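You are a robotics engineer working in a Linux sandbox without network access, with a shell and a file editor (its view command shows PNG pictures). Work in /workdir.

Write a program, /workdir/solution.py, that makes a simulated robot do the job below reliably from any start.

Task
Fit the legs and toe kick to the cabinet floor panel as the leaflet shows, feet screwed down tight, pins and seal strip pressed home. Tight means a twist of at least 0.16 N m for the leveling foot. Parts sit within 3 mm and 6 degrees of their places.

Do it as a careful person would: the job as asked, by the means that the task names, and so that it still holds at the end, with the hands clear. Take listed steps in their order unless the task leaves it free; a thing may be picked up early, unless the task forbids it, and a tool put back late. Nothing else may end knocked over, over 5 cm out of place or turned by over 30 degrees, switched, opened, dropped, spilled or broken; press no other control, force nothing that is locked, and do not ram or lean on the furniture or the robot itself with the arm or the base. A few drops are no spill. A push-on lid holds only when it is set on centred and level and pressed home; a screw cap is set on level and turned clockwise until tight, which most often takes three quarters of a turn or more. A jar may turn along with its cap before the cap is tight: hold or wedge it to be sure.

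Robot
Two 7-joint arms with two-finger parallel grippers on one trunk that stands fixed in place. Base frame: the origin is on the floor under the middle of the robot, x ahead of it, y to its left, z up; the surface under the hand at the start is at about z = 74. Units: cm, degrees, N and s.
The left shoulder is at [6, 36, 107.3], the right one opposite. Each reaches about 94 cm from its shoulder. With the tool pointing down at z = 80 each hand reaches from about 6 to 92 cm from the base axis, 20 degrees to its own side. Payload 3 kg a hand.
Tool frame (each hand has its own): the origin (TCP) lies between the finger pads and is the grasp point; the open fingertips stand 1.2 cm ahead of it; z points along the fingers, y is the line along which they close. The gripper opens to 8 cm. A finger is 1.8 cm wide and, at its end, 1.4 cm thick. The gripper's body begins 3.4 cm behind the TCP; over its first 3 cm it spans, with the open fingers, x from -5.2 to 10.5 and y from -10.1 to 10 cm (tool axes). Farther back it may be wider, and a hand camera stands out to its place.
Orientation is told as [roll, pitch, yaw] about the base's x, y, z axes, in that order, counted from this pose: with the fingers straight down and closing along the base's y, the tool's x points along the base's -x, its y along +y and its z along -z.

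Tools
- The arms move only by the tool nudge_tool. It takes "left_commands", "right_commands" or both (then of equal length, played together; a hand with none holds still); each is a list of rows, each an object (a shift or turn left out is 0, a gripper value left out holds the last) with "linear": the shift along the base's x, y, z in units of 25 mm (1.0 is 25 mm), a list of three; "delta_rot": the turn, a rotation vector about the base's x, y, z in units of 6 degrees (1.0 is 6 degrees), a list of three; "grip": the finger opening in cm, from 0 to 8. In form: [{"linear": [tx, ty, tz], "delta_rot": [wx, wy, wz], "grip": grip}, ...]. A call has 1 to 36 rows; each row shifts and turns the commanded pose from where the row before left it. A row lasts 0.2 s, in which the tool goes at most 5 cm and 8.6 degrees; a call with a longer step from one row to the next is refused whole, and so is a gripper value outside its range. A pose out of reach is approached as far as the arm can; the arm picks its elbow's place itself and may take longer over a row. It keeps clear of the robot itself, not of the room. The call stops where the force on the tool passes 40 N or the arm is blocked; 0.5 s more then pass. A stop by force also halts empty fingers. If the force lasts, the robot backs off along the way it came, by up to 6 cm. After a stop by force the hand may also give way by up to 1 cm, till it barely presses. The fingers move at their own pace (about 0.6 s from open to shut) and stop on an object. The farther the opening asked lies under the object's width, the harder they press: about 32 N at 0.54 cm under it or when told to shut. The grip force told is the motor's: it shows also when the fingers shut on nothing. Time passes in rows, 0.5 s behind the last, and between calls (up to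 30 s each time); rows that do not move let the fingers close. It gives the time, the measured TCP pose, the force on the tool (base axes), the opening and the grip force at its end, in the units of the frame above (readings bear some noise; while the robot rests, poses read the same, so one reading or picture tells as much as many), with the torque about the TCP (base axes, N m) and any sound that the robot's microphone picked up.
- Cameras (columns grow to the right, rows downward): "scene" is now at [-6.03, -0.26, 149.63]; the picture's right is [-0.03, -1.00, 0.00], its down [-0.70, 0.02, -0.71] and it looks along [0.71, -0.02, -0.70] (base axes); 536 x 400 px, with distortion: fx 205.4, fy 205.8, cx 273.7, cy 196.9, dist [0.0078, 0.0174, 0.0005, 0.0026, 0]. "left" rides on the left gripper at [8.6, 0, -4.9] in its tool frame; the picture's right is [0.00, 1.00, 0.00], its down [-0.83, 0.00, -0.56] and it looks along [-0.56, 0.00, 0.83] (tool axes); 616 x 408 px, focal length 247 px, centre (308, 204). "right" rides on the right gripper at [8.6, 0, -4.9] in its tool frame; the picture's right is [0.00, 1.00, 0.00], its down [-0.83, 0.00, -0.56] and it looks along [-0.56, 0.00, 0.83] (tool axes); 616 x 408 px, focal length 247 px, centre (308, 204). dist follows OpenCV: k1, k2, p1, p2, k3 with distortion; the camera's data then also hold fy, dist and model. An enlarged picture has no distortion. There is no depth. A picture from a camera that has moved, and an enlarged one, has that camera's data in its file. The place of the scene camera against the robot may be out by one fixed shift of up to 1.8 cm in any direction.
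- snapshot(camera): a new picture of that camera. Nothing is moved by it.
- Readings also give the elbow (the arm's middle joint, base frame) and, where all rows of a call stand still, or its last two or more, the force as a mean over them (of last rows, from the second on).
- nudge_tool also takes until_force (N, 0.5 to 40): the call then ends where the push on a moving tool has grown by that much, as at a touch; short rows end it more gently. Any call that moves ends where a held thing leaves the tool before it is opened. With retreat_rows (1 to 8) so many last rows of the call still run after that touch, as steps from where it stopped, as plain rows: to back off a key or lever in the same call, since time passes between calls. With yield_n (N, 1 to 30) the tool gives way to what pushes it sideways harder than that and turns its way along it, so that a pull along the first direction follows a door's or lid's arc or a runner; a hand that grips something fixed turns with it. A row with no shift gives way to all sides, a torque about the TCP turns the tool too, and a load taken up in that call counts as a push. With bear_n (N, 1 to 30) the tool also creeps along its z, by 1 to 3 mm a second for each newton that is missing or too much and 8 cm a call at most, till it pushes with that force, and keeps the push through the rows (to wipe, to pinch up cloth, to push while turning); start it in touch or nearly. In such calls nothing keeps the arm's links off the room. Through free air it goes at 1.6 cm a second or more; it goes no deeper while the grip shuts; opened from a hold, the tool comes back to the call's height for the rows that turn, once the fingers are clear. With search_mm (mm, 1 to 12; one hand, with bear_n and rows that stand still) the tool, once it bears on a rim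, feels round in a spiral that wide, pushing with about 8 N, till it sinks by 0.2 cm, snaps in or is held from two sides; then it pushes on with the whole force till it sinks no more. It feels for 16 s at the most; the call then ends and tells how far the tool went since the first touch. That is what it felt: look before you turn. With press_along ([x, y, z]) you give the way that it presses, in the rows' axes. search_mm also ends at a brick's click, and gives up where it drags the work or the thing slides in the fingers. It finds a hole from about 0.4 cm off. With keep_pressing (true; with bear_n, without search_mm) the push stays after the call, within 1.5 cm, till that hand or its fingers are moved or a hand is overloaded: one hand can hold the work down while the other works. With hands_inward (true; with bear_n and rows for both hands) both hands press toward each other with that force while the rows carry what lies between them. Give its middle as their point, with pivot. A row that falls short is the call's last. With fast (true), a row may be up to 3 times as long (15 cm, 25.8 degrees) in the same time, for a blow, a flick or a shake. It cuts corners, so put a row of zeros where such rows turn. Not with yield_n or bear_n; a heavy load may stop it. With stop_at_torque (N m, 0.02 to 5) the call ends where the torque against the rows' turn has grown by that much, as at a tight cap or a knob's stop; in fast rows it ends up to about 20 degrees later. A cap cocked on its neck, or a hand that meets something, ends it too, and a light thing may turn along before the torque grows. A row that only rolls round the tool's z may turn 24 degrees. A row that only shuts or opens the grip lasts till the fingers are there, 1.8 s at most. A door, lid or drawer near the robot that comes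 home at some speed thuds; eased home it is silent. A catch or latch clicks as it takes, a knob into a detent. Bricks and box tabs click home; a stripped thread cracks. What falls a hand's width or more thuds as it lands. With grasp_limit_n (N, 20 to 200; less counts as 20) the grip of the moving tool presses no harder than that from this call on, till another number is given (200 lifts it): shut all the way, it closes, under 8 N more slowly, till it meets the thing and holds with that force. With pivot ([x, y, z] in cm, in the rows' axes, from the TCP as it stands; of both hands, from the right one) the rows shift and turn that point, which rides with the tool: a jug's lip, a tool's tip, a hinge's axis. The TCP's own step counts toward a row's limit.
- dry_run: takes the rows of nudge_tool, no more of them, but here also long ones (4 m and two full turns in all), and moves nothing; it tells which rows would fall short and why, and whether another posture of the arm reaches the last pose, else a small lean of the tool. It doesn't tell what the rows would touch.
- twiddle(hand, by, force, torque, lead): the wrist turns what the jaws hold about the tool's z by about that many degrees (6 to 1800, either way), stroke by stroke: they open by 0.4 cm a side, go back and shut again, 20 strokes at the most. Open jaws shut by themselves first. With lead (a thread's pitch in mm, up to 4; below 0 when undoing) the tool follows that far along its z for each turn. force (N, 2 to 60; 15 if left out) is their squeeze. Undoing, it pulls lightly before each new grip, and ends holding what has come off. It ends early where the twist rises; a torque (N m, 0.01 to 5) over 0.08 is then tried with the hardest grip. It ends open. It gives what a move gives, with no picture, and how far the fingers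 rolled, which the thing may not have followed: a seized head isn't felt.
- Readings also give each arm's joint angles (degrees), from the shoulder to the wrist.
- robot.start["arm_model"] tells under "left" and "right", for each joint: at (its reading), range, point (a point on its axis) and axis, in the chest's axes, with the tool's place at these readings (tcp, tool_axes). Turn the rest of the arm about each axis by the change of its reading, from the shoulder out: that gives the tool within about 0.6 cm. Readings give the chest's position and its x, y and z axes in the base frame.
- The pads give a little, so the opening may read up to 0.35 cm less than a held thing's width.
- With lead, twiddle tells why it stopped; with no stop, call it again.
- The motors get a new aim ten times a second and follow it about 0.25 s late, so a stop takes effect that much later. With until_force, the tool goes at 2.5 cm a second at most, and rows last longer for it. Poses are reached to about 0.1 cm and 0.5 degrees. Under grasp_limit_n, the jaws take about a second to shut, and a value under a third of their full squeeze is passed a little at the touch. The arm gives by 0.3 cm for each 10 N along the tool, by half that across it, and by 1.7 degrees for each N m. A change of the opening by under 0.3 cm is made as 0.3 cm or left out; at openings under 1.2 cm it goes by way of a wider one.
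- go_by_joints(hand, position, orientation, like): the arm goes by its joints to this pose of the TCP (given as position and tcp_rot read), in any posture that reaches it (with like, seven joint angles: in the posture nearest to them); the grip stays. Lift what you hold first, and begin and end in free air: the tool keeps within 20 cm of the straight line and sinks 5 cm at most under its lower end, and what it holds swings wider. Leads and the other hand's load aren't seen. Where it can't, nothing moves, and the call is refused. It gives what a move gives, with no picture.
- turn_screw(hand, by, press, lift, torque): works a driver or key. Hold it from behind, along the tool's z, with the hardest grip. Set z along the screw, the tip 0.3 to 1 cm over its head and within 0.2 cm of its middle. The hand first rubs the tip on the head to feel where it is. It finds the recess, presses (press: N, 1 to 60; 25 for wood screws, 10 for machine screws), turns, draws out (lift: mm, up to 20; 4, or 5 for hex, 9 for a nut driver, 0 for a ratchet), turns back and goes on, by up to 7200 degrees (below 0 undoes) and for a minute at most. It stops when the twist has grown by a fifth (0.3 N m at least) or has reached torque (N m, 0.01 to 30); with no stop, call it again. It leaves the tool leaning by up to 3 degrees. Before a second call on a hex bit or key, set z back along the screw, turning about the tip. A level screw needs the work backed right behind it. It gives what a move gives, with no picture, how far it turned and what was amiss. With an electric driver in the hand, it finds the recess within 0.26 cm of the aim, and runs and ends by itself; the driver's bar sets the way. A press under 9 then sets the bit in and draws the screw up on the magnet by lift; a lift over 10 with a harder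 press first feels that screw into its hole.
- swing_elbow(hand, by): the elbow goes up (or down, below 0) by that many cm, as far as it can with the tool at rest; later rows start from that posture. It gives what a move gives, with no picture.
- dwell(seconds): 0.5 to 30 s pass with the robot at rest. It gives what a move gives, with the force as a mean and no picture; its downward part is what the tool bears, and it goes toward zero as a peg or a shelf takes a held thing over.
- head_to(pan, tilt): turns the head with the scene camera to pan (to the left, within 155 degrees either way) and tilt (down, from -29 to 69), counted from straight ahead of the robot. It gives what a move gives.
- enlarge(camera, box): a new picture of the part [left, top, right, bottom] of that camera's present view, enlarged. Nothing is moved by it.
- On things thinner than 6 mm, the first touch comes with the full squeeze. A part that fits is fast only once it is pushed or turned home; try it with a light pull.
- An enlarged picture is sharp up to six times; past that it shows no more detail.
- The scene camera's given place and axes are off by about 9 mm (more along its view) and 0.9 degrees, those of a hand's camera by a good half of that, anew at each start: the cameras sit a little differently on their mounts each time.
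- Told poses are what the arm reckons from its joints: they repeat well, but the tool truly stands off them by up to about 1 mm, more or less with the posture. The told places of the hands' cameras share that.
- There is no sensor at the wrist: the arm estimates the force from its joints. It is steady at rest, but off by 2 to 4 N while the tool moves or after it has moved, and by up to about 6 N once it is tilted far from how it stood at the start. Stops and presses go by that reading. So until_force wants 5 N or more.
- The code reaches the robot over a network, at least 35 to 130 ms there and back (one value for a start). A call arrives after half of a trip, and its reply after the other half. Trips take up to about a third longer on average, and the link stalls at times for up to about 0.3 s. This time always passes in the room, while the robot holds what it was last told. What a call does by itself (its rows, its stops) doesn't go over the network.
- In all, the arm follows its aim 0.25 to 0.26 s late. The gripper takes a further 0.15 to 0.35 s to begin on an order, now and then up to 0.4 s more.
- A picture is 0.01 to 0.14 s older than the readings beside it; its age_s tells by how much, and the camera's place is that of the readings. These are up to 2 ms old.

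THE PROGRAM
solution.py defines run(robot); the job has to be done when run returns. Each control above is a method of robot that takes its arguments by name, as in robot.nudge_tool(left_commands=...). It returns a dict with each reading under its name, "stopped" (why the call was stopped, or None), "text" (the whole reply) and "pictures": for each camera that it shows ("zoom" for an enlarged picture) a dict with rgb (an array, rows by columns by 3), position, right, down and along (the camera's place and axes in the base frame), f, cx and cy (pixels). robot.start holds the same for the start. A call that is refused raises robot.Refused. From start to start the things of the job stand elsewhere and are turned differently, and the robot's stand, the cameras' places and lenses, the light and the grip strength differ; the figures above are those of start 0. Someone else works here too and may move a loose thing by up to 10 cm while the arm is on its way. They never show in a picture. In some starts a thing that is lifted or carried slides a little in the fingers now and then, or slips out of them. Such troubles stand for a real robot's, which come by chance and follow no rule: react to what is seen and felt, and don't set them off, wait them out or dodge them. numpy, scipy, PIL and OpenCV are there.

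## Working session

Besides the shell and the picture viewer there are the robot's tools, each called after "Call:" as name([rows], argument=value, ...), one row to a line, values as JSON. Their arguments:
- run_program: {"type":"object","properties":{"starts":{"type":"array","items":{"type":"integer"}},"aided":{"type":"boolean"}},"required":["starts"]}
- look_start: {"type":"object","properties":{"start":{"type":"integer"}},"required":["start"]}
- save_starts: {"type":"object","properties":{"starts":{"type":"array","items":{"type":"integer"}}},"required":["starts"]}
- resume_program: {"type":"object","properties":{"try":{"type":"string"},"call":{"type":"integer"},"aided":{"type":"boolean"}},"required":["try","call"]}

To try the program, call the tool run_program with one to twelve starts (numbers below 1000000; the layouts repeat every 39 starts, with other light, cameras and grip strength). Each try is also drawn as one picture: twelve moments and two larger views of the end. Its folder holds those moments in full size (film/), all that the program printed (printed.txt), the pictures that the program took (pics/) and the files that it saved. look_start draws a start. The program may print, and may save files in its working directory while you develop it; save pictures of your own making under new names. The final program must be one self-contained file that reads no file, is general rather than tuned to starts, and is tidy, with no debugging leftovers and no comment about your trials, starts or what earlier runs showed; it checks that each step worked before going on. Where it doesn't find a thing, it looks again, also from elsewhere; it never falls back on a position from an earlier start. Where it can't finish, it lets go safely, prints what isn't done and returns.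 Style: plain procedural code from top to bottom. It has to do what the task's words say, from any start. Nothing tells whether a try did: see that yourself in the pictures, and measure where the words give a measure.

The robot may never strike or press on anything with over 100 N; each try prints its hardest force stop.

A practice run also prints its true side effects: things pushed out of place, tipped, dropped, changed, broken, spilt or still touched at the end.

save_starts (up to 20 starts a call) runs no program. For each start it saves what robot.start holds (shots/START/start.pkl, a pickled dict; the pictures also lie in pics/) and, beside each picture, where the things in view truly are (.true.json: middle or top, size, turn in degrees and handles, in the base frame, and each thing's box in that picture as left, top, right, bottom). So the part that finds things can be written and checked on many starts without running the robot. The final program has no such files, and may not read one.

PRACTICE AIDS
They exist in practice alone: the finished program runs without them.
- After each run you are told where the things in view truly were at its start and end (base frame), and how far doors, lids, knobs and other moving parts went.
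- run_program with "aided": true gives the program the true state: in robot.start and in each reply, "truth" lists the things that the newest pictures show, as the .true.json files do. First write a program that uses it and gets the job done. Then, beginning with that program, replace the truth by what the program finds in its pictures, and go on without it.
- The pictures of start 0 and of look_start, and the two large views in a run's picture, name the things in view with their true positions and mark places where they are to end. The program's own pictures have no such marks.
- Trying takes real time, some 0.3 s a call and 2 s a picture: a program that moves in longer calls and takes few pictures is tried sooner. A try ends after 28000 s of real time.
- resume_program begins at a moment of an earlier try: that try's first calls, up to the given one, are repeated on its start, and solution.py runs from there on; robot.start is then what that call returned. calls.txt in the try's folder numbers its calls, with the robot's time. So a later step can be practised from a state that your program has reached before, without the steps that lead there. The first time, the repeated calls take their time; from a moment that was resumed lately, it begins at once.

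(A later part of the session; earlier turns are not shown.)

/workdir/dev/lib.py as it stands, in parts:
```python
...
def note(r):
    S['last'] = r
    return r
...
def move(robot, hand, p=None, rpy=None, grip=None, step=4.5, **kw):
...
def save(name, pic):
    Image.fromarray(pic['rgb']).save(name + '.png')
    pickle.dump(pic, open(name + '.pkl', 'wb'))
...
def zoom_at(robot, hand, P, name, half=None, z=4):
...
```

Call:
run_program(starts=[0], aided=true)

```text
start 0: the program ran to its end; ended at 4 s after 11 calls; force stops 0; side effects: none; picture: runs/004_start0/film.png
truly, at the start (base frame, cm): cabinet floor panel middle [69.0, -1.9, 74.9], turned -91.0 degrees; leg socket middle [57.3, 36.9, 77.1], turned -89.0 degrees; cabinet leg middle [86.1, 39.8, 77.6], turned -75.0 degrees; leg socket middle [57.5, 25.4, 77.1], turned -89.0 degrees; cabinet leg middle [80.3, 35.9, 77.6], turned -95.0 degrees; leg socket middle [65.3, 37.0, 77.1], turned -89.0 degrees; cabinet leg middle [84.1, 29.0, 77.6], turned -58.0 degrees; leg socket middle [65.5, 25.5, 77.1], turned -89.0 degrees; cabinet leg middle [81.8, 18.0, 77.6], turned -57.0 degrees; toe kick clip middle [76.3, -32.8, 75.7], turned -88.0 degrees; toe kick clip middle [86.3, -40.1, 75.7], turned -77.0 degrees; toe kick board middle [72.7, -22.1, 78.7], turned 0.0 degrees; locking pin middle [72.3, 39.2, 76.3], turned -89.0 degrees; leveling foot middle [59.0, -36.2, 76.3], turned -90.0 degrees; locking pin middle [72.4, 33.7, 76.3], turned -89.0 degrees; leveling foot middle [58.9, -44.4, 76.3], turned -90.0 degrees
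truly, at the end (base frame, cm): cabinet floor panel middle [69.0, -1.9, 74.9], turned -91.0 degrees; leg socket middle [57.3, 36.9, 77.1], turned -89.0 degrees; cabinet leg middle [86.1, 39.8, 77.6], turned -75.0 degrees; leg socket middle [57.5, 25.4, 77.1], turned -89.0 degrees; cabinet leg middle [80.3, 35.9, 77.6], turned -95.0 degrees; leg socket middle [65.3, 37.0, 77.1], turned -89.0 degrees; cabinet leg middle [84.1, 29.0, 77.6], turned -58.0 degrees; leg socket middle [65.5, 25.5, 77.1], turned -89.0 degrees; cabinet leg middle [81.8, 18.0, 77.6], turned -57.0 degrees; toe kick clip middle [76.3, -32.8, 75.7], turned -88.0 degrees; toe kick clip middle [86.3, -40.1, 75.7], turned -77.0 degrees; toe kick board middle [72.7, -22.1, 78.7], turned 0.0 degrees; locking pin middle [72.3, 39.2, 76.3], turned -89.0 degrees; leveling foot middle [59.0, -36.2, 76.3], turned -90.0 degrees; locking pin middle [72.4, 33.7, 76.3], turned -89.0 degrees; leveling foot middle [58.9, -44.4, 76.3], turned -90.0 degrees
time: 1.6
left_position: [42.32, 32.23, 108.0]
left_tcp_rot: [-0.1, 0.1, -0.1]
left_contact_force: [0.2, -0.1, 0.9]
left_torque: [-0.08, -0.08, -0.13]
left_opening: 7.99
left_finger_force: 0.1
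left_joint angles: [3.4, -33.1, 2.2, 149.3, 1.4, 63.9, 4.6]
left_elbow: [-4.42, 36.31, 138.3]
right_position: [75.93, -2.84, 100.0]
right_tcp_rot: [0.0, -19.9, 0.0]
right_contact_force: [-0.3, 0.1, -0.2]
right_torque: [0.2, 0.02, 0.09]
right_opening: 7.99
right_finger_force: 0.0
right_joint angles: [25.3, 35.5, 1.7, 83.2, -14.1, 44.2, 35.2]
right_elbow: [28.6, -24.99, 128.17]
right joints allow a turn about the tool's z of: [110.0, -260.0]
chest position: [-0.01, -0.01, 107.3]
chest axes: [[1.0, 0.0001, 0.0], [-0.0001, 1.0, 0.0001], [0.0, -0.0001, 1.0]]
head pan, tilt: [-1.4, 44.4]
```

View /workdir/runs/004_start0/leaf.png

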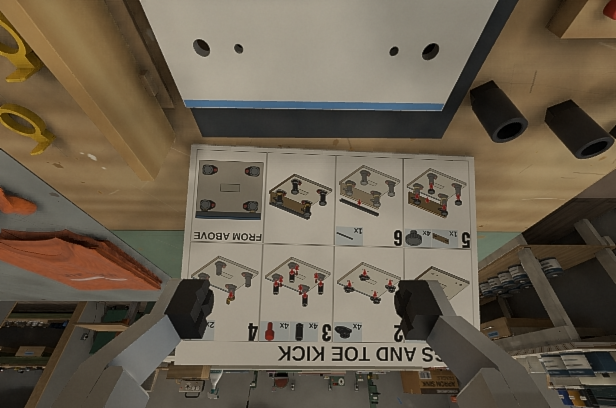

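```bash
cd /workdir && cat > dev/mont.py <<'EOF'
import sys, numpy as np
from PIL import Image
# usage: mont.py out cols scale [rot180] files...
out, cols, scale = sys.argv[1], int(sys.argv[2]), float(sys.argv[3])
fs = sys.argv[4:]
rot = False
if fs[0] == 'rot': rot = True; fs = fs[1:]
ims = [Image.open(f).convert('RGB') for f in fs]
if rot: ims = [i.rotate(180) for i in ims]
ims = [i.resize((int(i.width*scale), int(i.height*scale)), Image.LANCZOS) for i in ims]
w = max(i.width for i in ims); h = max(i.height for i in ims)
rows = (len(ims)+cols-1)//cols
M = Image.new('RGB', (w*cols, h*rows))
for k, i in enumerate(ims): M.paste(i, ((k%cols)*w, (k//cols)*h))
M.save(out)
EOF
cd runs/004_start0; python3 ../../dev/mont.py /tmp/m.png 3 1 rot leaf22.png leaf21.png leaf20.png leaf12.png leaf11.png leaf10.png leaf02.png leaf01.png leaf00.png
```

```text
(no output)
```

View /tmp/m.png

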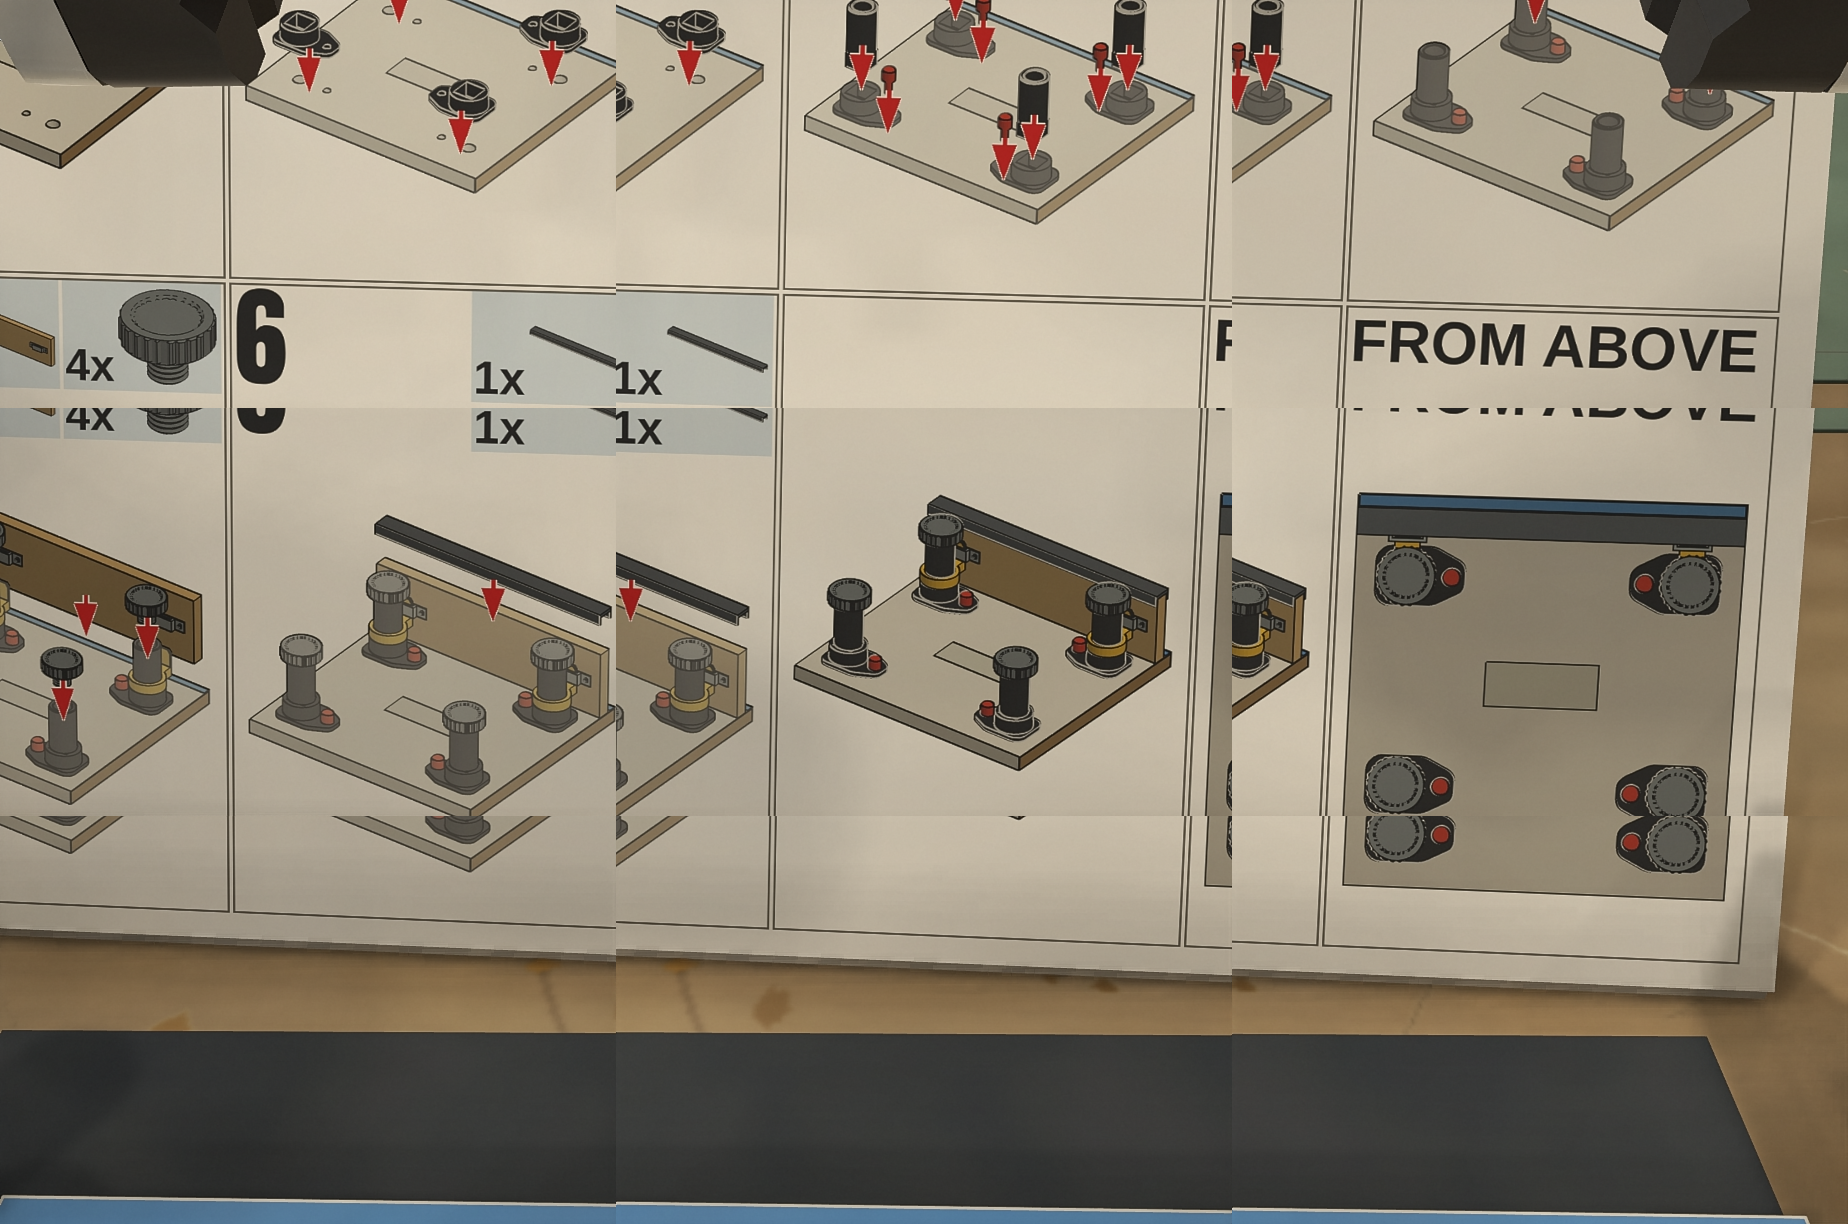

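```bash
cd /workdir && cat dev/lib.py > solution.py; cat >> solution.py <<'EOF'
def run(robot):
    note(robot.start)
    r = move(robot, 'right', [76, -3, 103], [0, -38, 0])
    pic = robot.snapshot(camera='right')['pictures']['right']
    save('leaf', pic)
    # leaflet cells
    for j, v in enumerate([105, 185, 225]):
        for i, u in enumerate([230, 300, 370, 440]):
            r = robot.enlarge(camera='right', box=[u - 51, v - 34, u + 52, v + 34])
            save('leaf%d%d' % (j, i), r['pictures']['zoom'])
    # parts
    r = move(robot, 'right', [78, -36, 92], [0, 0, 0])
    save('r0', robot.snapshot(camera='right')['pictures']['right'])
    zoom_at(robot, 'right', [76.3, -32.8, 75.7], 'clipA', z=2.5)
    zoom_at(robot, 'right', [86.3, -40.1, 75.7], 'clipB', z=3)
    r = move(robot, 'right', [72, -38, 92], [0, 0, 90])
    print(r['text'])
    save('r1', robot.snapshot(camera='right')['pictures']['right'])
    zoom_at(robot, 'right', [76.3, -32.8, 75.7], 'clipA2', z=3)
    r = move(robot, 'right', [56, -38, 88], [0, 0, 0])
    save('r2', robot.snapshot(camera='right')['pictures']['right'])
    zoom_at(robot, 'right', [59, -36.2, 76.3], 'foot', z=2)
    zoom_at(robot, 'right', [57, -25, 76.3], 'sealend', z=2)
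    r = move(robot, 'right', [50, -45, 105], [0, 0, 0])
    r = move(robot, 'left', [60, 31, 90], [0, 0, 0])
    save('l0', robot.snapshot(camera='left')['pictures']['left'])
    zoom_at(robot, 'left', [57.5, 25.4, 77.1], 'sock', z=2)
    zoom_at(robot, 'left', [72.4, 33.7, 76.3], 'pin', z=4)
    zoom_at(robot, 'left', [80.3, 35.9, 77.6], 'leg', z=4)
    r = move(robot, 'left', [80, 32, 92], [0, 0, 0])
    save('l1', robot.snapshot(camera='left')['pictures']['left'])
    zoom_at(robot, 'left', [80.3, 35.9, 78.6], 'leg2', z=2)
    r = move(robot, 'left', [70, 0, 95], [0, 0, 0])
    r = move(robot, 'left', [70, -5, 92], [0, 0, -90])
    print(r['text'])
    save('l2', robot.snapshot(camera='left')['pictures']['left'])
    zoom_at(robot, 'left', [62, -22, 78.6], 'brA', z=3)
    zoom_at(robot, 'left', [83, -22, 78.6], 'brB', z=3)
EOF
```

```text
(no output)
```

Call:
run_program(starts=[0], aided=true)

```text
start 0: the program ran to its end; ended at 29 s after 50 calls; force stops 0; side effects: none; picture: runs/005_start0/film.png
truly, at the start (base frame, cm): cabinet floor panel middle [69.0, -1.9, 74.9], turned -91.0 degrees; leg socket middle [57.3, 36.9, 77.1], turned -89.0 degrees; cabinet leg middle [86.1, 39.8, 77.6], turned -75.0 degrees; leg socket middle [57.5, 25.4, 77.1], turned -89.0 degrees; cabinet leg middle [80.3, 35.9, 77.6], turned -95.0 degrees; leg socket middle [65.3, 37.0, 77.1], turned -89.0 degrees; cabinet leg middle [84.1, 29.0, 77.6], turned -58.0 degrees; leg socket middle [65.5, 25.5, 77.1], turned -89.0 degrees; cabinet leg middle [81.8, 18.0, 77.6], turned -57.0 degrees; toe kick clip middle [76.3, -32.8, 75.7], turned -88.0 degrees; toe kick clip middle [86.3, -40.1, 75.7], turned -77.0 degrees; toe kick board middle [72.7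, -22.1, 78.7], turned 0.0 degrees; locking pin middle [72.3, 39.2, 76.3], turned -89.0 degrees; leveling foot middle [59.0, -36.2, 76.3], turned -90.0 degrees; locking pin middle [72.4, 33.7, 76.3], turned -89.0 degrees; leveling foot middle [58.9, -44.4, 76.3], turned -90.0 degrees
truly, at the end (base frame, cm): cabinet floor panel middle [69.0, -1.9, 74.9], turned -91.0 degrees; leg socket middle [57.3, 36.9, 77.1], turned -89.0 degrees; leg socket middle [57.5, 25.4, 77.1], turned -89.0 degrees; leg socket middle [65.3, 37.0, 77.1], turned -89.0 degrees; cabinet leg middle [84.1, 29.0, 77.6], turned -58.0 degrees; leg socket middle [65.5, 25.5, 77.1], turned -89.0 degrees; cabinet leg middle [81.8, 18.0, 77.6], turned -57.0 degrees; toe kick clip middle [76.3, -32.8, 75.7], turned -88.0 degrees; toe kick clip middle [86.3, -40.1, 75.7], turned -77.0 degrees; toe kick board middle [72.7, -22.1, 78.7], turned 0.0 degrees; leveling foot middle [59.0, -36.2, 76.3], turned -90.0 degrees; leveling foot middle [58.9, -44.4, 76.3], turned -90.0 degrees; leveling foot middle [67.5, -36.3, 76.3], turned -90.0 degrees; leveling foot middle [67.4, -44.5, 76.3], turned -90.0 degrees; floor seal strip middle [72.5, -26.9, 74.6], turned 0.0 degrees; toe kick rest middle [72.7, -21.7, 74.9], turned -90.0 degrees
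time: 10.7
left_position: [42.3, 32.24, 108.0]
left_tcp_rot: [-0.1, 0.1, -0.1]
left_contact_force: [0.3, -0.4, 0.9]
left_torque: [0.01, 0.04, -0.05]
left_opening: 7.99
left_finger_force: 0.1
left_joint angles: [3.4, -33.1, 2.2, 149.3, 1.4, 63.9, 4.6]
left_elbow: [-4.42, 36.31, 138.3]
right_position: [71.98, -38.05, 92.01]
right_tcp_rot: [-0.3, -0.1, 89.9]
right_contact_force: [0.2, 0.9, -0.7]
right_torque: [-0.06, 0.1, 0.04]
right_opening: 7.99
right_finger_force: 0.1
right_joint angles: [-20.2, 30.4, 20.7, 101.1, -13.3, 50.6, -83.5]
right_elbow: [28.31, -41.12, 130.6]
right joints allow a turn about the tool's z of: [240.0, -150.0]
chest position: [-0.01, -0.01, 107.3]
chest axes: [[1.0, 0.0, 0.0], [0.0, 1.0, 0.0], [0.0, 0.0, 1.0]]
head pan, tilt: [-1.4, 44.4]
time: 28.5
left_position: [69.99, -4.96, 92.03]
left_tcp_rot: [-0.1, 0.1, -90.2]
left_contact_force: [0.5, -0.1, 2.3]
left_torque: [0.0, 0.04, -0.22]
left_opening: 7.99
left_finger_force: 0.1
left_joint angles: [19.7, 50.2, 20.1, 67.2, -16.9, 65.5, -50.1]
left_elbow: [32.61, 23.49, 121.6]
right_position: [50.08, -44.99, 104.98]
right_tcp_rot: [0.1, 0.2, 0.1]
right_contact_force: [0.3, 1.5, 0.0]
right_torque: [-0.27, -0.1, 0.02]
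right_opening: 7.99
right_finger_force: 0.1
right_joint angles: [-15.2, -15.2, 3.5, 138.6, 1.2, 56.9, -12.5]
right_elbow: [5.79, -35.39, 140.0]
left joints allow a turn about the tool's z of: [170.0, -180.0]
chest position: [-0.01, -0.01, 107.3]
chest axes: [[1.0, 0.0, 0.0], [0.0, 1.0, 0.0], [0.0, 0.0, 1.0]]
head pan, tilt: [-1.4, 44.4]
```

```bash
cd /workdir && python3 - <<'EOF'
import json,pickle
for s in range(20):
    t=json.load(open(f'shots/{s}/pics/000_scene.true.json'))['things']
    d=pickle.load(open(f'shots/{s}/start.pkl','rb'))
    print('---',s,d['left_position'],d['right_position'], d['left_tcp_rot'], d['right_tcp_rot'], round(d['pictures']['scene']['f']),d['pictures']['left']['f'],d['pictures']['right']['f'], d['pictures']['scene']['position'])
    names=[]
    for x in t:
        if x['name'] not in names: names.append(x['name'])
    for n in names:
        xs=[x for x in t if x['name']==n]
        print('  ',n[-8:],xs[0]['size'] if s<1 else '',' '.join('(%.1f,%.1f,%.1f|%d)'%(*x['centre'],x['yaw']) for x in xs)) if s<6 else None
EOF
```

```text
--- 0 [42.32, 32.2, 107.99] [67.35, -12.22, 108.39] [-0.1, 0.1, -0.1] [0.0, 0.0, 0.0] 205 247.0 247.0 [ -6.03  -0.26 149.63]
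   or panel [30.5, 28.0, 1.8] (69.0,-1.9,74.9|-91)
   g socket [7.1, 4.8, 3.3] (57.3,36.9,77.1|-89) (57.5,25.4,77.1|-89) (65.3,37.0,77.1|-89) (65.5,25.5,77.1|-89)
   inet leg [3.2, 3.2, 7.2] (86.1,39.8,77.6|-75) (80.3,35.9,77.6|-95) (84.1,29.0,77.6|-58) (81.8,18.0,77.6|-57)
   ick clip [4.3, 5.4, 3.4] (76.3,-32.8,75.7|-88) (86.3,-40.1,75.7|-77)
   ck board [30.5, 2.4, 8.3] (72.7,-22.1,78.7|0)
   king pin [1.5, 1.5, 3.0] (72.3,39.2,76.3|-89) (72.4,33.7,76.3|-89)
   ing foot [4.8, 4.8, 3.4] (59.0,-36.2,76.3|-90) (58.9,-44.4,76.3|-90)
--- 1 [58.94, 37.29, 98.05] [64.16, -21.39, 101.39] [0.0, 0.0, 0.0] [0.1, -0.1, -0.3] 247 247.0 247.0 [ -6.06  -0.41 149.59]
   or panel  (76.4,0.2,74.9|-90)
   g socket  (59.5,34.4,77.1|-90) (59.4,22.9,77.1|-90) (67.5,34.4,77.1|-90) (67.4,22.9,77.1|-90)
   inet leg  (92.2,40.6,77.6|-110) (81.8,35.8,77.6|-69) (89.9,29.8,77.6|-77) (82.1,21.4,77.6|-53)
   ick clip  (87.5,-34.9,75.7|-71) (84.9,-44.0,75.7|-83)
   ck board  (70.3,-22.4,78.7|3)
   king pin  (74.5,36.5,76.3|-90) (74.5,31.0,76.3|-90)
   ing foot  (57.9,-35.3,76.3|-86) (58.5,-43.5,76.3|-86)
--- 2 [53.18, 31.76, 99.92] [50.94, -16.74, 102.32] [0.0, 0.0, 0.0] [0.0, 0.1, -0.1] 205 247.0 247.0 [ -6.36  -0.79 149.18]
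   or panel  (70.1,1.2,74.9|-85)
   g socket  (61.2,38.0,77.1|-93) (60.6,26.5,77.1|-93) (69.2,37.6,77.1|-93) (68.6,26.1,77.1|-93)
   inet leg  (88.1,43.0,77.6|-91) (91.1,34.2,77.6|-69) (93.8,25.0,77.6|-90) (84.4,21.6,77.6|-69)
   ick clip  (76.8,-34.3,75.7|-58) (86.3,-37.3,75.7|-118)
   ck board  (71.9,-20.7,78.7|-4)
   king pin  (76.3,39.4,76.3|-93) (76.0,33.9,76.3|-93)
   ing foot  (59.1,-33.7,76.3|-99) (57.7,-41.8,76.3|-99)
--- 3 [40.26, 32.37, 107.83] [40.72, -5.1, 105.63] [0.0, 0.0, 0.0] [0.0, 0.0, 0.0] 273 247.0 247.0 [-5.7100e+00 -1.4000e-01  1.5015e+02]
   or panel  (71.2,-0.7,74.9|-90)
   g socket  (57.9,34.7,77.1|-78) (60.4,23.5,77.1|-78) (65.7,36.4,77.1|-78) (68.2,25.2,77.1|-78)
   inet leg  (89.1,33.0,77.6|-81) (82.5,35.1,77.6|-77) (82.4,27.0,77.6|-94) (83.9,21.6,77.6|-96)
   ick clip  (86.8,-36.3,75.7|-109) (78.7,-38.7,75.7|-112)
   ck board  (70.6,-22.7,78.7|1)
   king pin  (72.1,40.0,76.3|-78) (73.3,34.7,76.3|-78)
   ing foot  (59.3,-35.0,76.3|-90) (59.3,-43.2,76.3|-90)
--- 4 [44.83, 29.07, 108.78] [53.75, -12.3, 104.91] [0.0, 0.0, 0.0] [0.0, 0.0, 0.0] 278 247.0 247.0 [-6.1200e+00 -1.0000e-02  1.4948e+02]
   or panel  (72.8,0.5,74.9|-89)
   g socket  (59.7,37.5,77.1|-96) (58.5,26.0,77.1|-96) (67.7,36.6,77.1|-96) (66.4,25.1,77.1|-96)
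   inet leg  (89.2,29.4,77.6|-98) (82.1,33.1,77.6|-65) (93.5,23.4,77.6|-50) (82.7,26.1,77.6|-88)
   ick clip  (79.5,-34.3,75.7|-115) (77.7,-43.2,75.7|-87)
   ck board  (68.8,-22.7,78.7|1)
   king pin  (74.9,37.9,76.3|-96) (74.3,32.5,76.3|-96)
   ing foot  (58.5,-35.7,76.3|-85) (59.2,-43.9,76.3|-85)
--- 5 [47.96, 32.44, 104.21] [53.23, -15.29, 98.11] [0.0, 0.0, 0.0] [0.0, 0.0, 0.0] 264 247.0 247.0 [ -5.86  -0.16 149.89]
   or panel  (71.5,-0.8,74.9|-91)
   g socket  (58.5,39.8,77.1|-89) (58.7,28.3,77.1|-89) (66.5,39.9,77.1|-89) (66.7,28.4,77.1|-89)
   inet leg  (92.2,40.9,77.6|-85) (88.3,34.7,77.6|-56) (93.5,24.3,77.6|-54) (82.9,25.0,77.6|-85)
   ick clip  (77.2,-35.5,75.7|-70) (85.9,-44.6,75.7|-91)
   ck board  (73.9,-22.0,78.7|-5)
   king pin  (73.4,42.2,76.3|-89) (73.5,36.7,76.3|-89)
   ing foot  (59.0,-35.1,76.3|-85) (59.8,-43.2,76.3|-85)
--- 6 [56.16, 40.2, 99.58] [64.11, -16.17, 108.56] [0.0, 0.0, 0.0] [0.0, 0.0, -0.1] 252 247.0 247.0 [ -5.89  -0.36 149.86]
--- 7 [56.07, 41.53, 101.46] [58.16, -16.72, 106.3] [0.1, 0.1, -0.2] [0.0, 0.0, 0.0] 238 247.0 247.0 [ -5.97  -0.68 149.74]
--- 8 [49.81, 38.24, 103.8] [48.25, -5.52, 99.2] [0.0, 0.0, 0.0] [0.0, -0.1, 0.2] 205 247.0 247.0 [ -6.     0.23 149.67]
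--- 9 [54.59, 30.75, 107.8] [68.9, -11.92, 100.58] [-0.1, 0.0, 0.1] [0.0, -0.1, 0.0] 245 247.0 247.0 [-6.0100e+00 -6.0000e-02  1.4966e+02]
--- 10 [48.8, 32.89, 101.24] [40.63, -6.17, 106.98] [0.0, 0.0, -0.1] [0.0, -0.2, 0.0] 280 247.0 247.0 [-5.8400e+00  1.0000e-01  1.4993e+02]
--- 11 [52.49, 28.22, 102.36] [64.57, -11.82, 101.86] [0.0, 0.0, 0.0] [0.0, 0.1, 0.0] 257 247.0 247.0 [-5.9500e+00  9.0000e-02  1.4975e+02]
--- 12 [54.19, 36.39, 108.76] [57.69, -19.67, 98.99] [0.0, 0.1, 0.1] [0.0, 0.0, 0.1] 268 247.0 247.0 [-5.8500e+00 -1.1000e-01  1.4991e+02]
--- 13 [53.16, 43.71, 104.46] [51.92, -8.82, 102.37] [0.0, 0.0, 0.0] [0.0, 0.0, 0.0] 227 247.0 247.0 [ -6.13  -0.62 149.5 ]
--- 14 [43.3, 35.21, 100.19] [65.2, -11.33, 98.37] [0.0, 0.0, -0.1] [0.0, 0.0, 0.0] 260 247.0 247.0 [ -5.94  -0.29 149.77]
--- 15 [42.49, 31.18, 100.44] [56.45, -19.3, 103.87] [0.0, 0.2, 0.0] [0.0, 0.0, 0.0] 205 247.0 247.0 [ -5.81  -0.27 149.98]
--- 16 [55.9, 34.62, 98.09] [50.25, -14.82, 100.67] [0.0, 0.0, 0.0] [0.0, 0.0, 0.0] 219 247.0 247.0 [-6.1100e+00  1.4000e-01  1.4949e+02]
--- 17 [48.68, 33.14, 104.4] [53.71, -14.36, 105.82] [0.0, 0.0, 0.0] [0.1, 0.2, -0.1] 281 247.0 247.0 [ -6.17  -0.44 149.42]
--- 18 [31.88, 69.06, 98.53] [54.58, -11.29, 99.84] [0.0, 0.0, 0.0] [0.0, 0.0, 0.0] 273 247.0 247.0 [ -6.    -0.19 149.66]
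--- 19 [60.39, 34.67, 106.94] [58.87, -18.33, 104.09] [0.0, 0.0, -0.1] [0.0, 0.0, 0.0] 206 247.0 247.0 [-5.8200e+00  1.0000e-01  1.4996e+02]
```

```bash
cd /workdir/runs/005_start0; python3 ../../dev/mont.py /tmp/m.png 4 0.75 rot leaf23.png leaf22.png leaf21.png leaf20.png leaf13.png leaf12.png leaf11.png leaf10.png leaf03.png leaf02.png leaf01.png leaf00.png; python3 ../../dev/mont.py /tmp/m2.png 3 1 rot r0.png clipA.png clipB.png r1.png clipA2.png r2.png foot.png sealend.png;  python3 ../../dev/mont.py /tmp/m3.png 3 1 rot l0.png sock.png pin.png leg.png l1.png leg2.png l2.png brA.png brB.png
```

```text
(no output)
```

View /tmp/m.png

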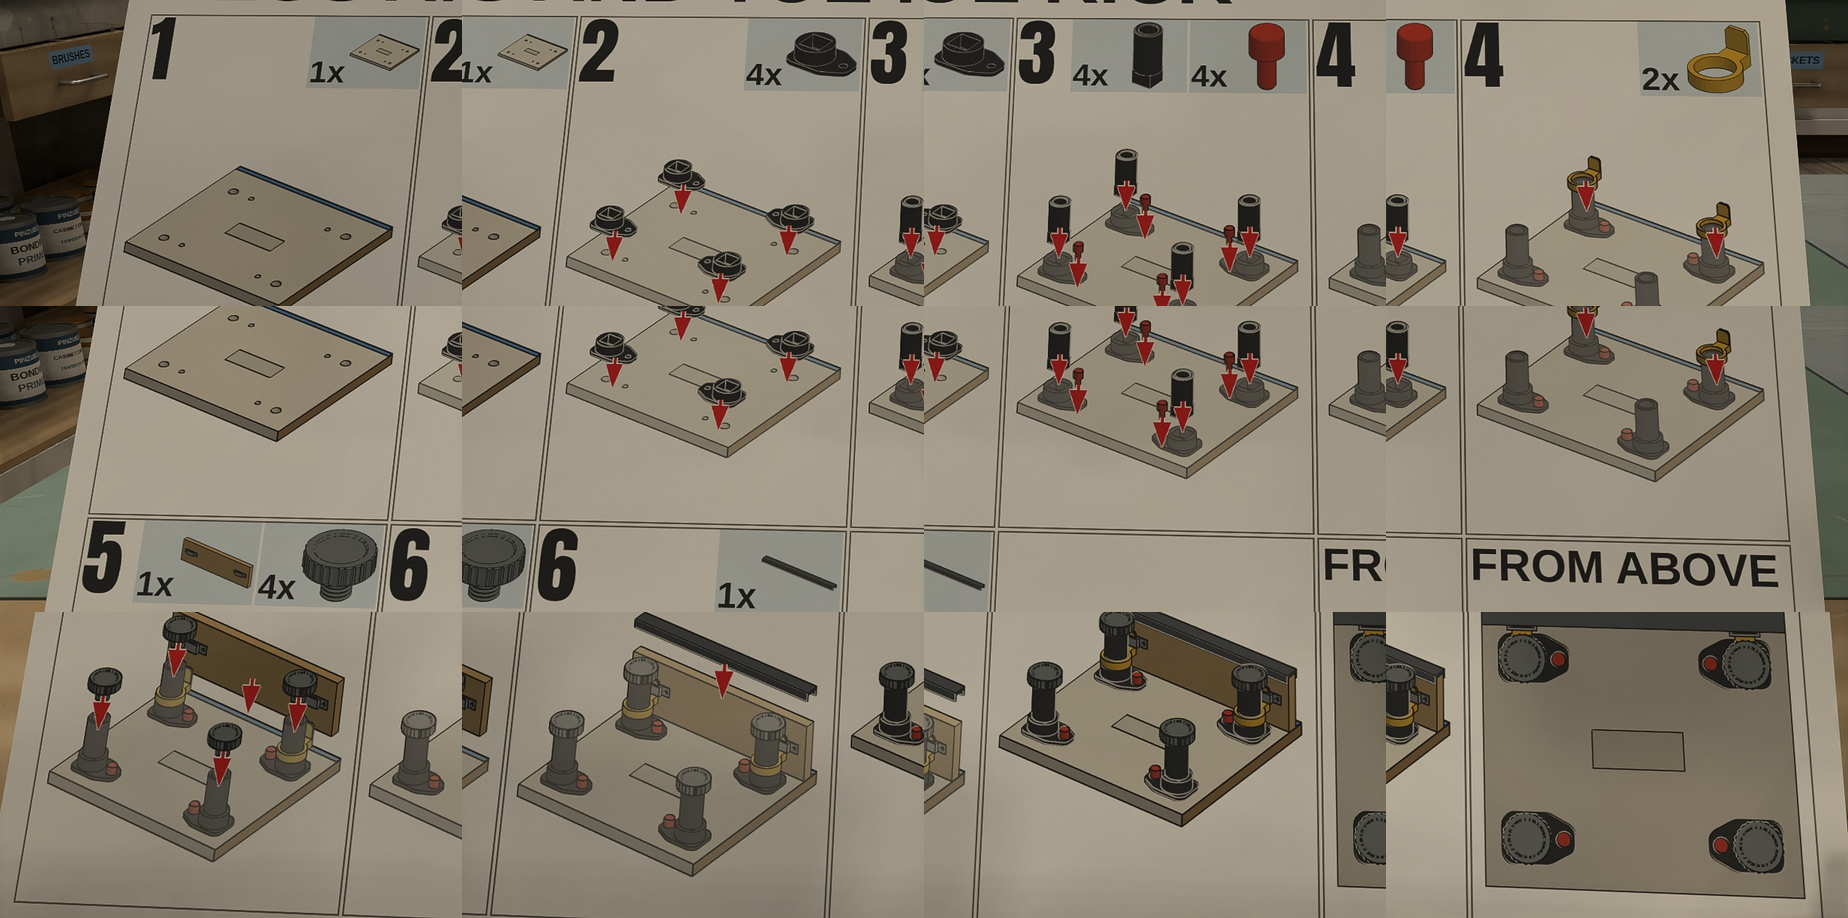

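View /tmp/m2.png

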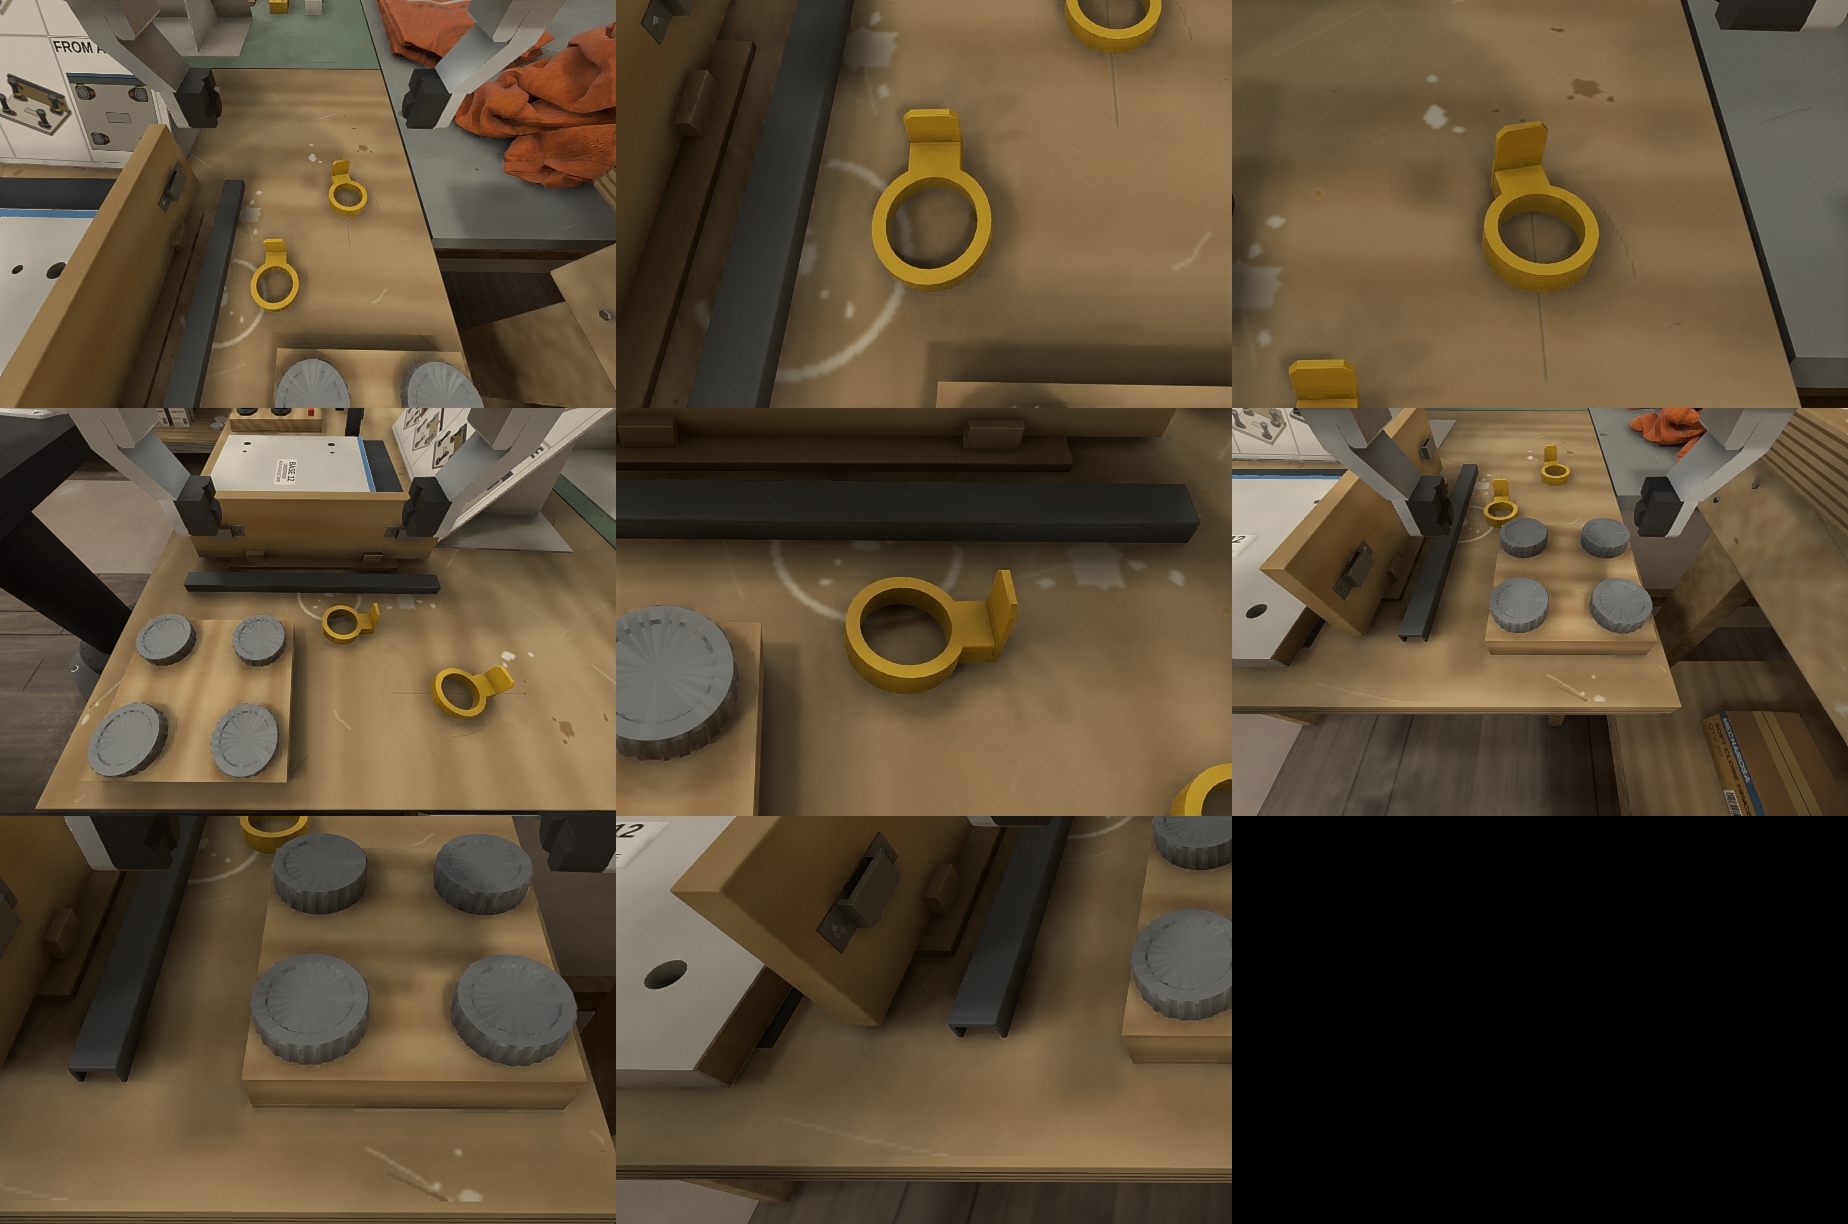

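View /tmp/m3.png

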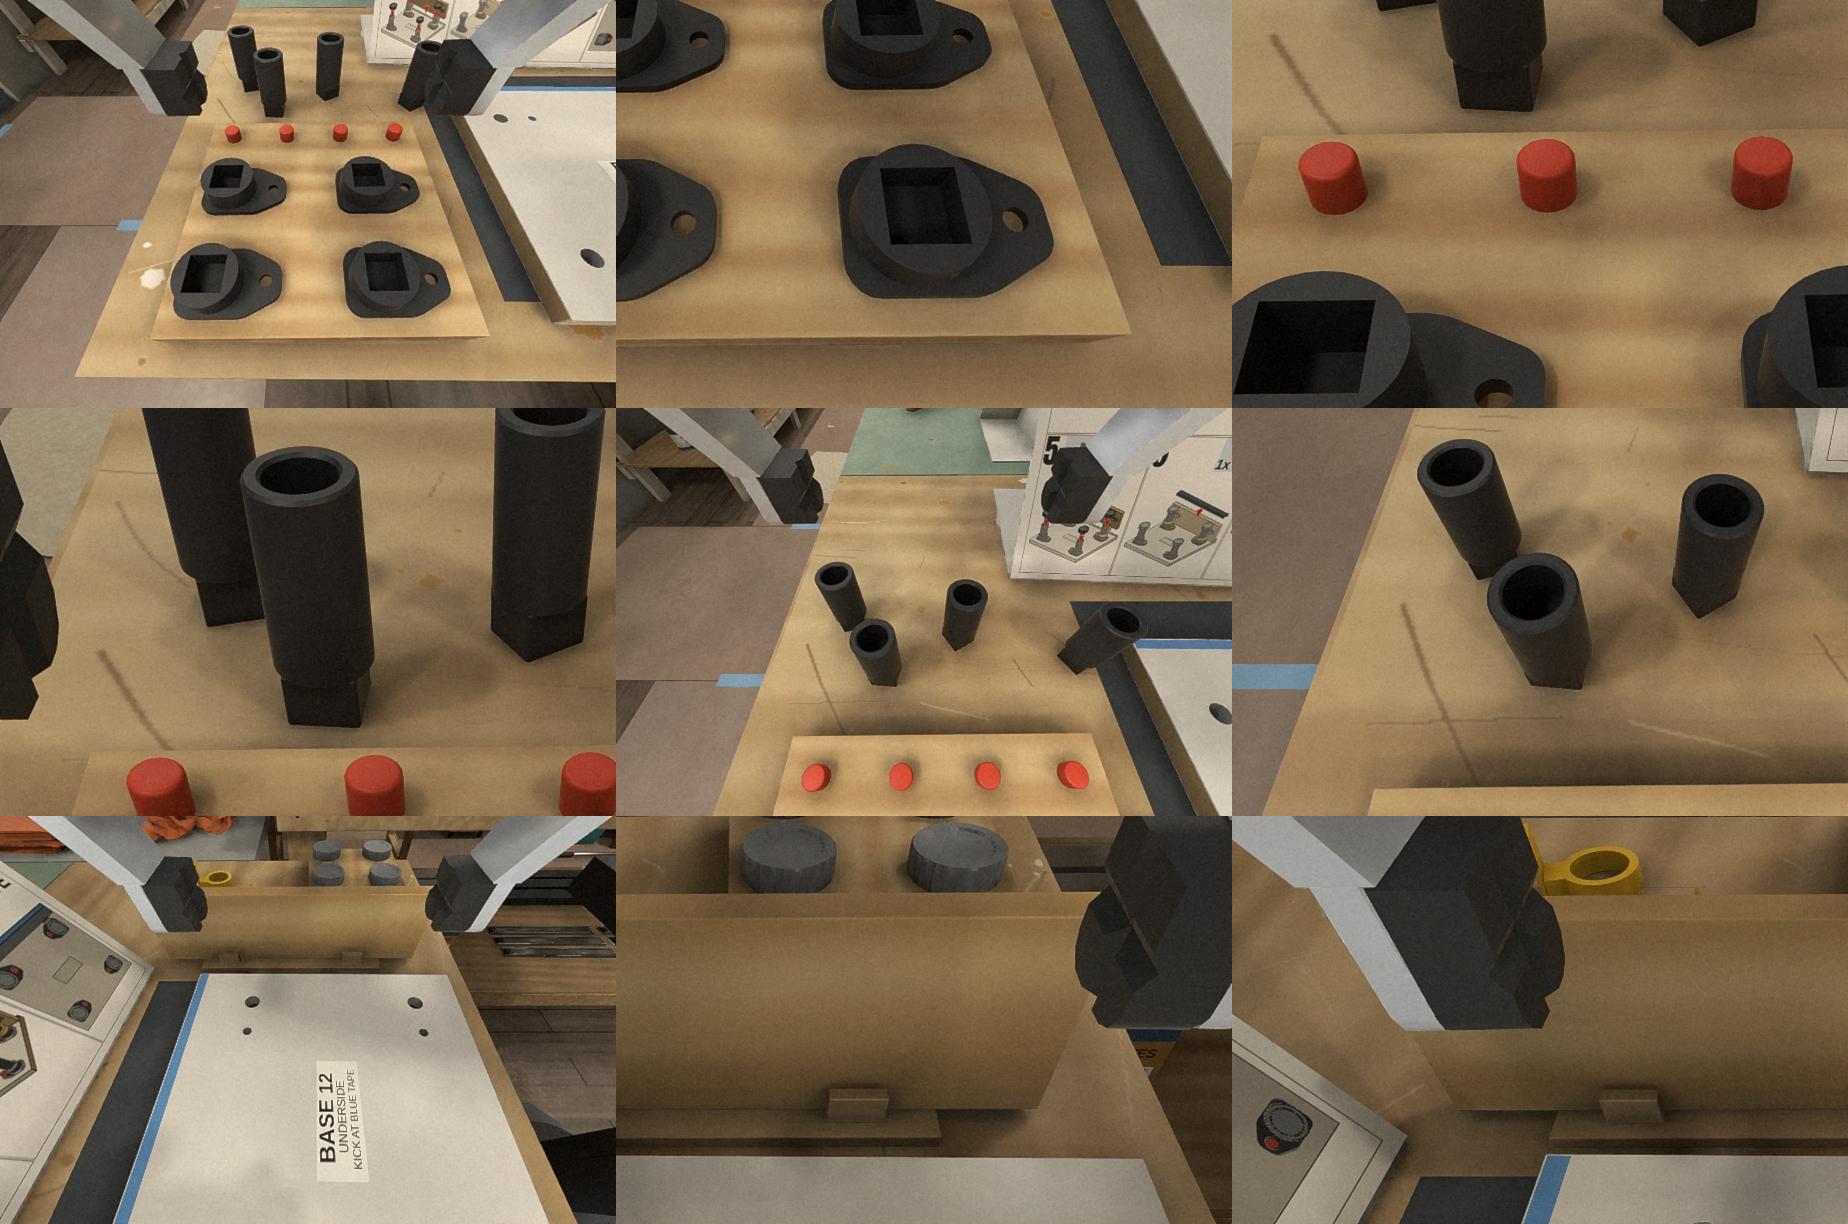

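```bash
cd /workdir && python3 - <<'EOF'
import json,pickle,numpy as np
from PIL import Image
ims=[]
for s in range(20):
    d=pickle.load(open(f'shots/{s}/start.pkl','rb'))
    p=d['pictures']['scene']
    def pr(P):
        q=np.array(P)-p['position']; z=q@p['along']
        return p['cx']+p['f']*(q@p['right'])/z, p['cy']+p['f']*(q@p['down'])/z
    u0,v1=pr([48,58,74]); u1,_=pr([48,-58,74]); _,v0=pr([115,0,85])
    ims.append(Image.fromarray(p['rgb']).crop((int(u0),int(v0),int(u1),int(v1))).resize((460,240),Image.LANCZOS))
M=Image.new('RGB',(460*4,240*5))
for k,i in enumerate(ims): M.paste(i,((k%4)*460,(k//4)*240))
M.save('/tmp/m.png')
allt={}
for s in range(20):
    for cam in ('scene','left','right'):
        for x in json.load(open(f'shots/{s}/pics/000_{cam}.true.json'))['things']:
            allt.setdefault(x['name'],set()).add((s,*x['centre'],x['yaw'],*x['size']))
for n,v in allt.items():
    a=np.array(sorted(v))
    print(n,len(a),'min',a.min(0)[1:],'max',a.max(0)[1:])
EOF
```

```text
cabinet floor panel 20 min [ 69.   -2.4  74.9 -99.   30.5  28.    1.8] max [ 76.5   1.6  74.9 -84.   30.5  28.    1.8]
leg socket 80 min [  57.2   22.8   77.1 -104.     7.1    4.8    3.3] max [ 70.1  41.   77.1 -75.    7.1   4.8   3.3]
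cabinet leg 80 min [  76.3   18.    77.6 -128.     3.2    3.2    7.2] max [ 95.9  43.   77.6 -50.    3.2   3.2   7.2]
toe kick clip 39 min [  75.2  -44.6   75.7 -120.     4.3    5.4    3.4] max [ 90.9 -32.7  75.7 -58.    4.3   5.4   3.4]
toe kick board 20 min [ 68.8 -22.8  78.7  -5.   30.5   2.4   8.3] max [ 74.4 -20.7  78.7   3.   30.5   2.4   8.3]
locking pin 41 min [  72.    29.2   76.3 -104.     1.5    1.5    3. ] max [ 76.4  42.7  76.3 -75.    1.5   1.5   3. ]
leveling foot 40 min [ 57.  -44.4  76.3 -99.    4.8   4.8   3.4] max [ 62.5 -33.7  76.3 -81.    4.8   4.8   3.4]
```

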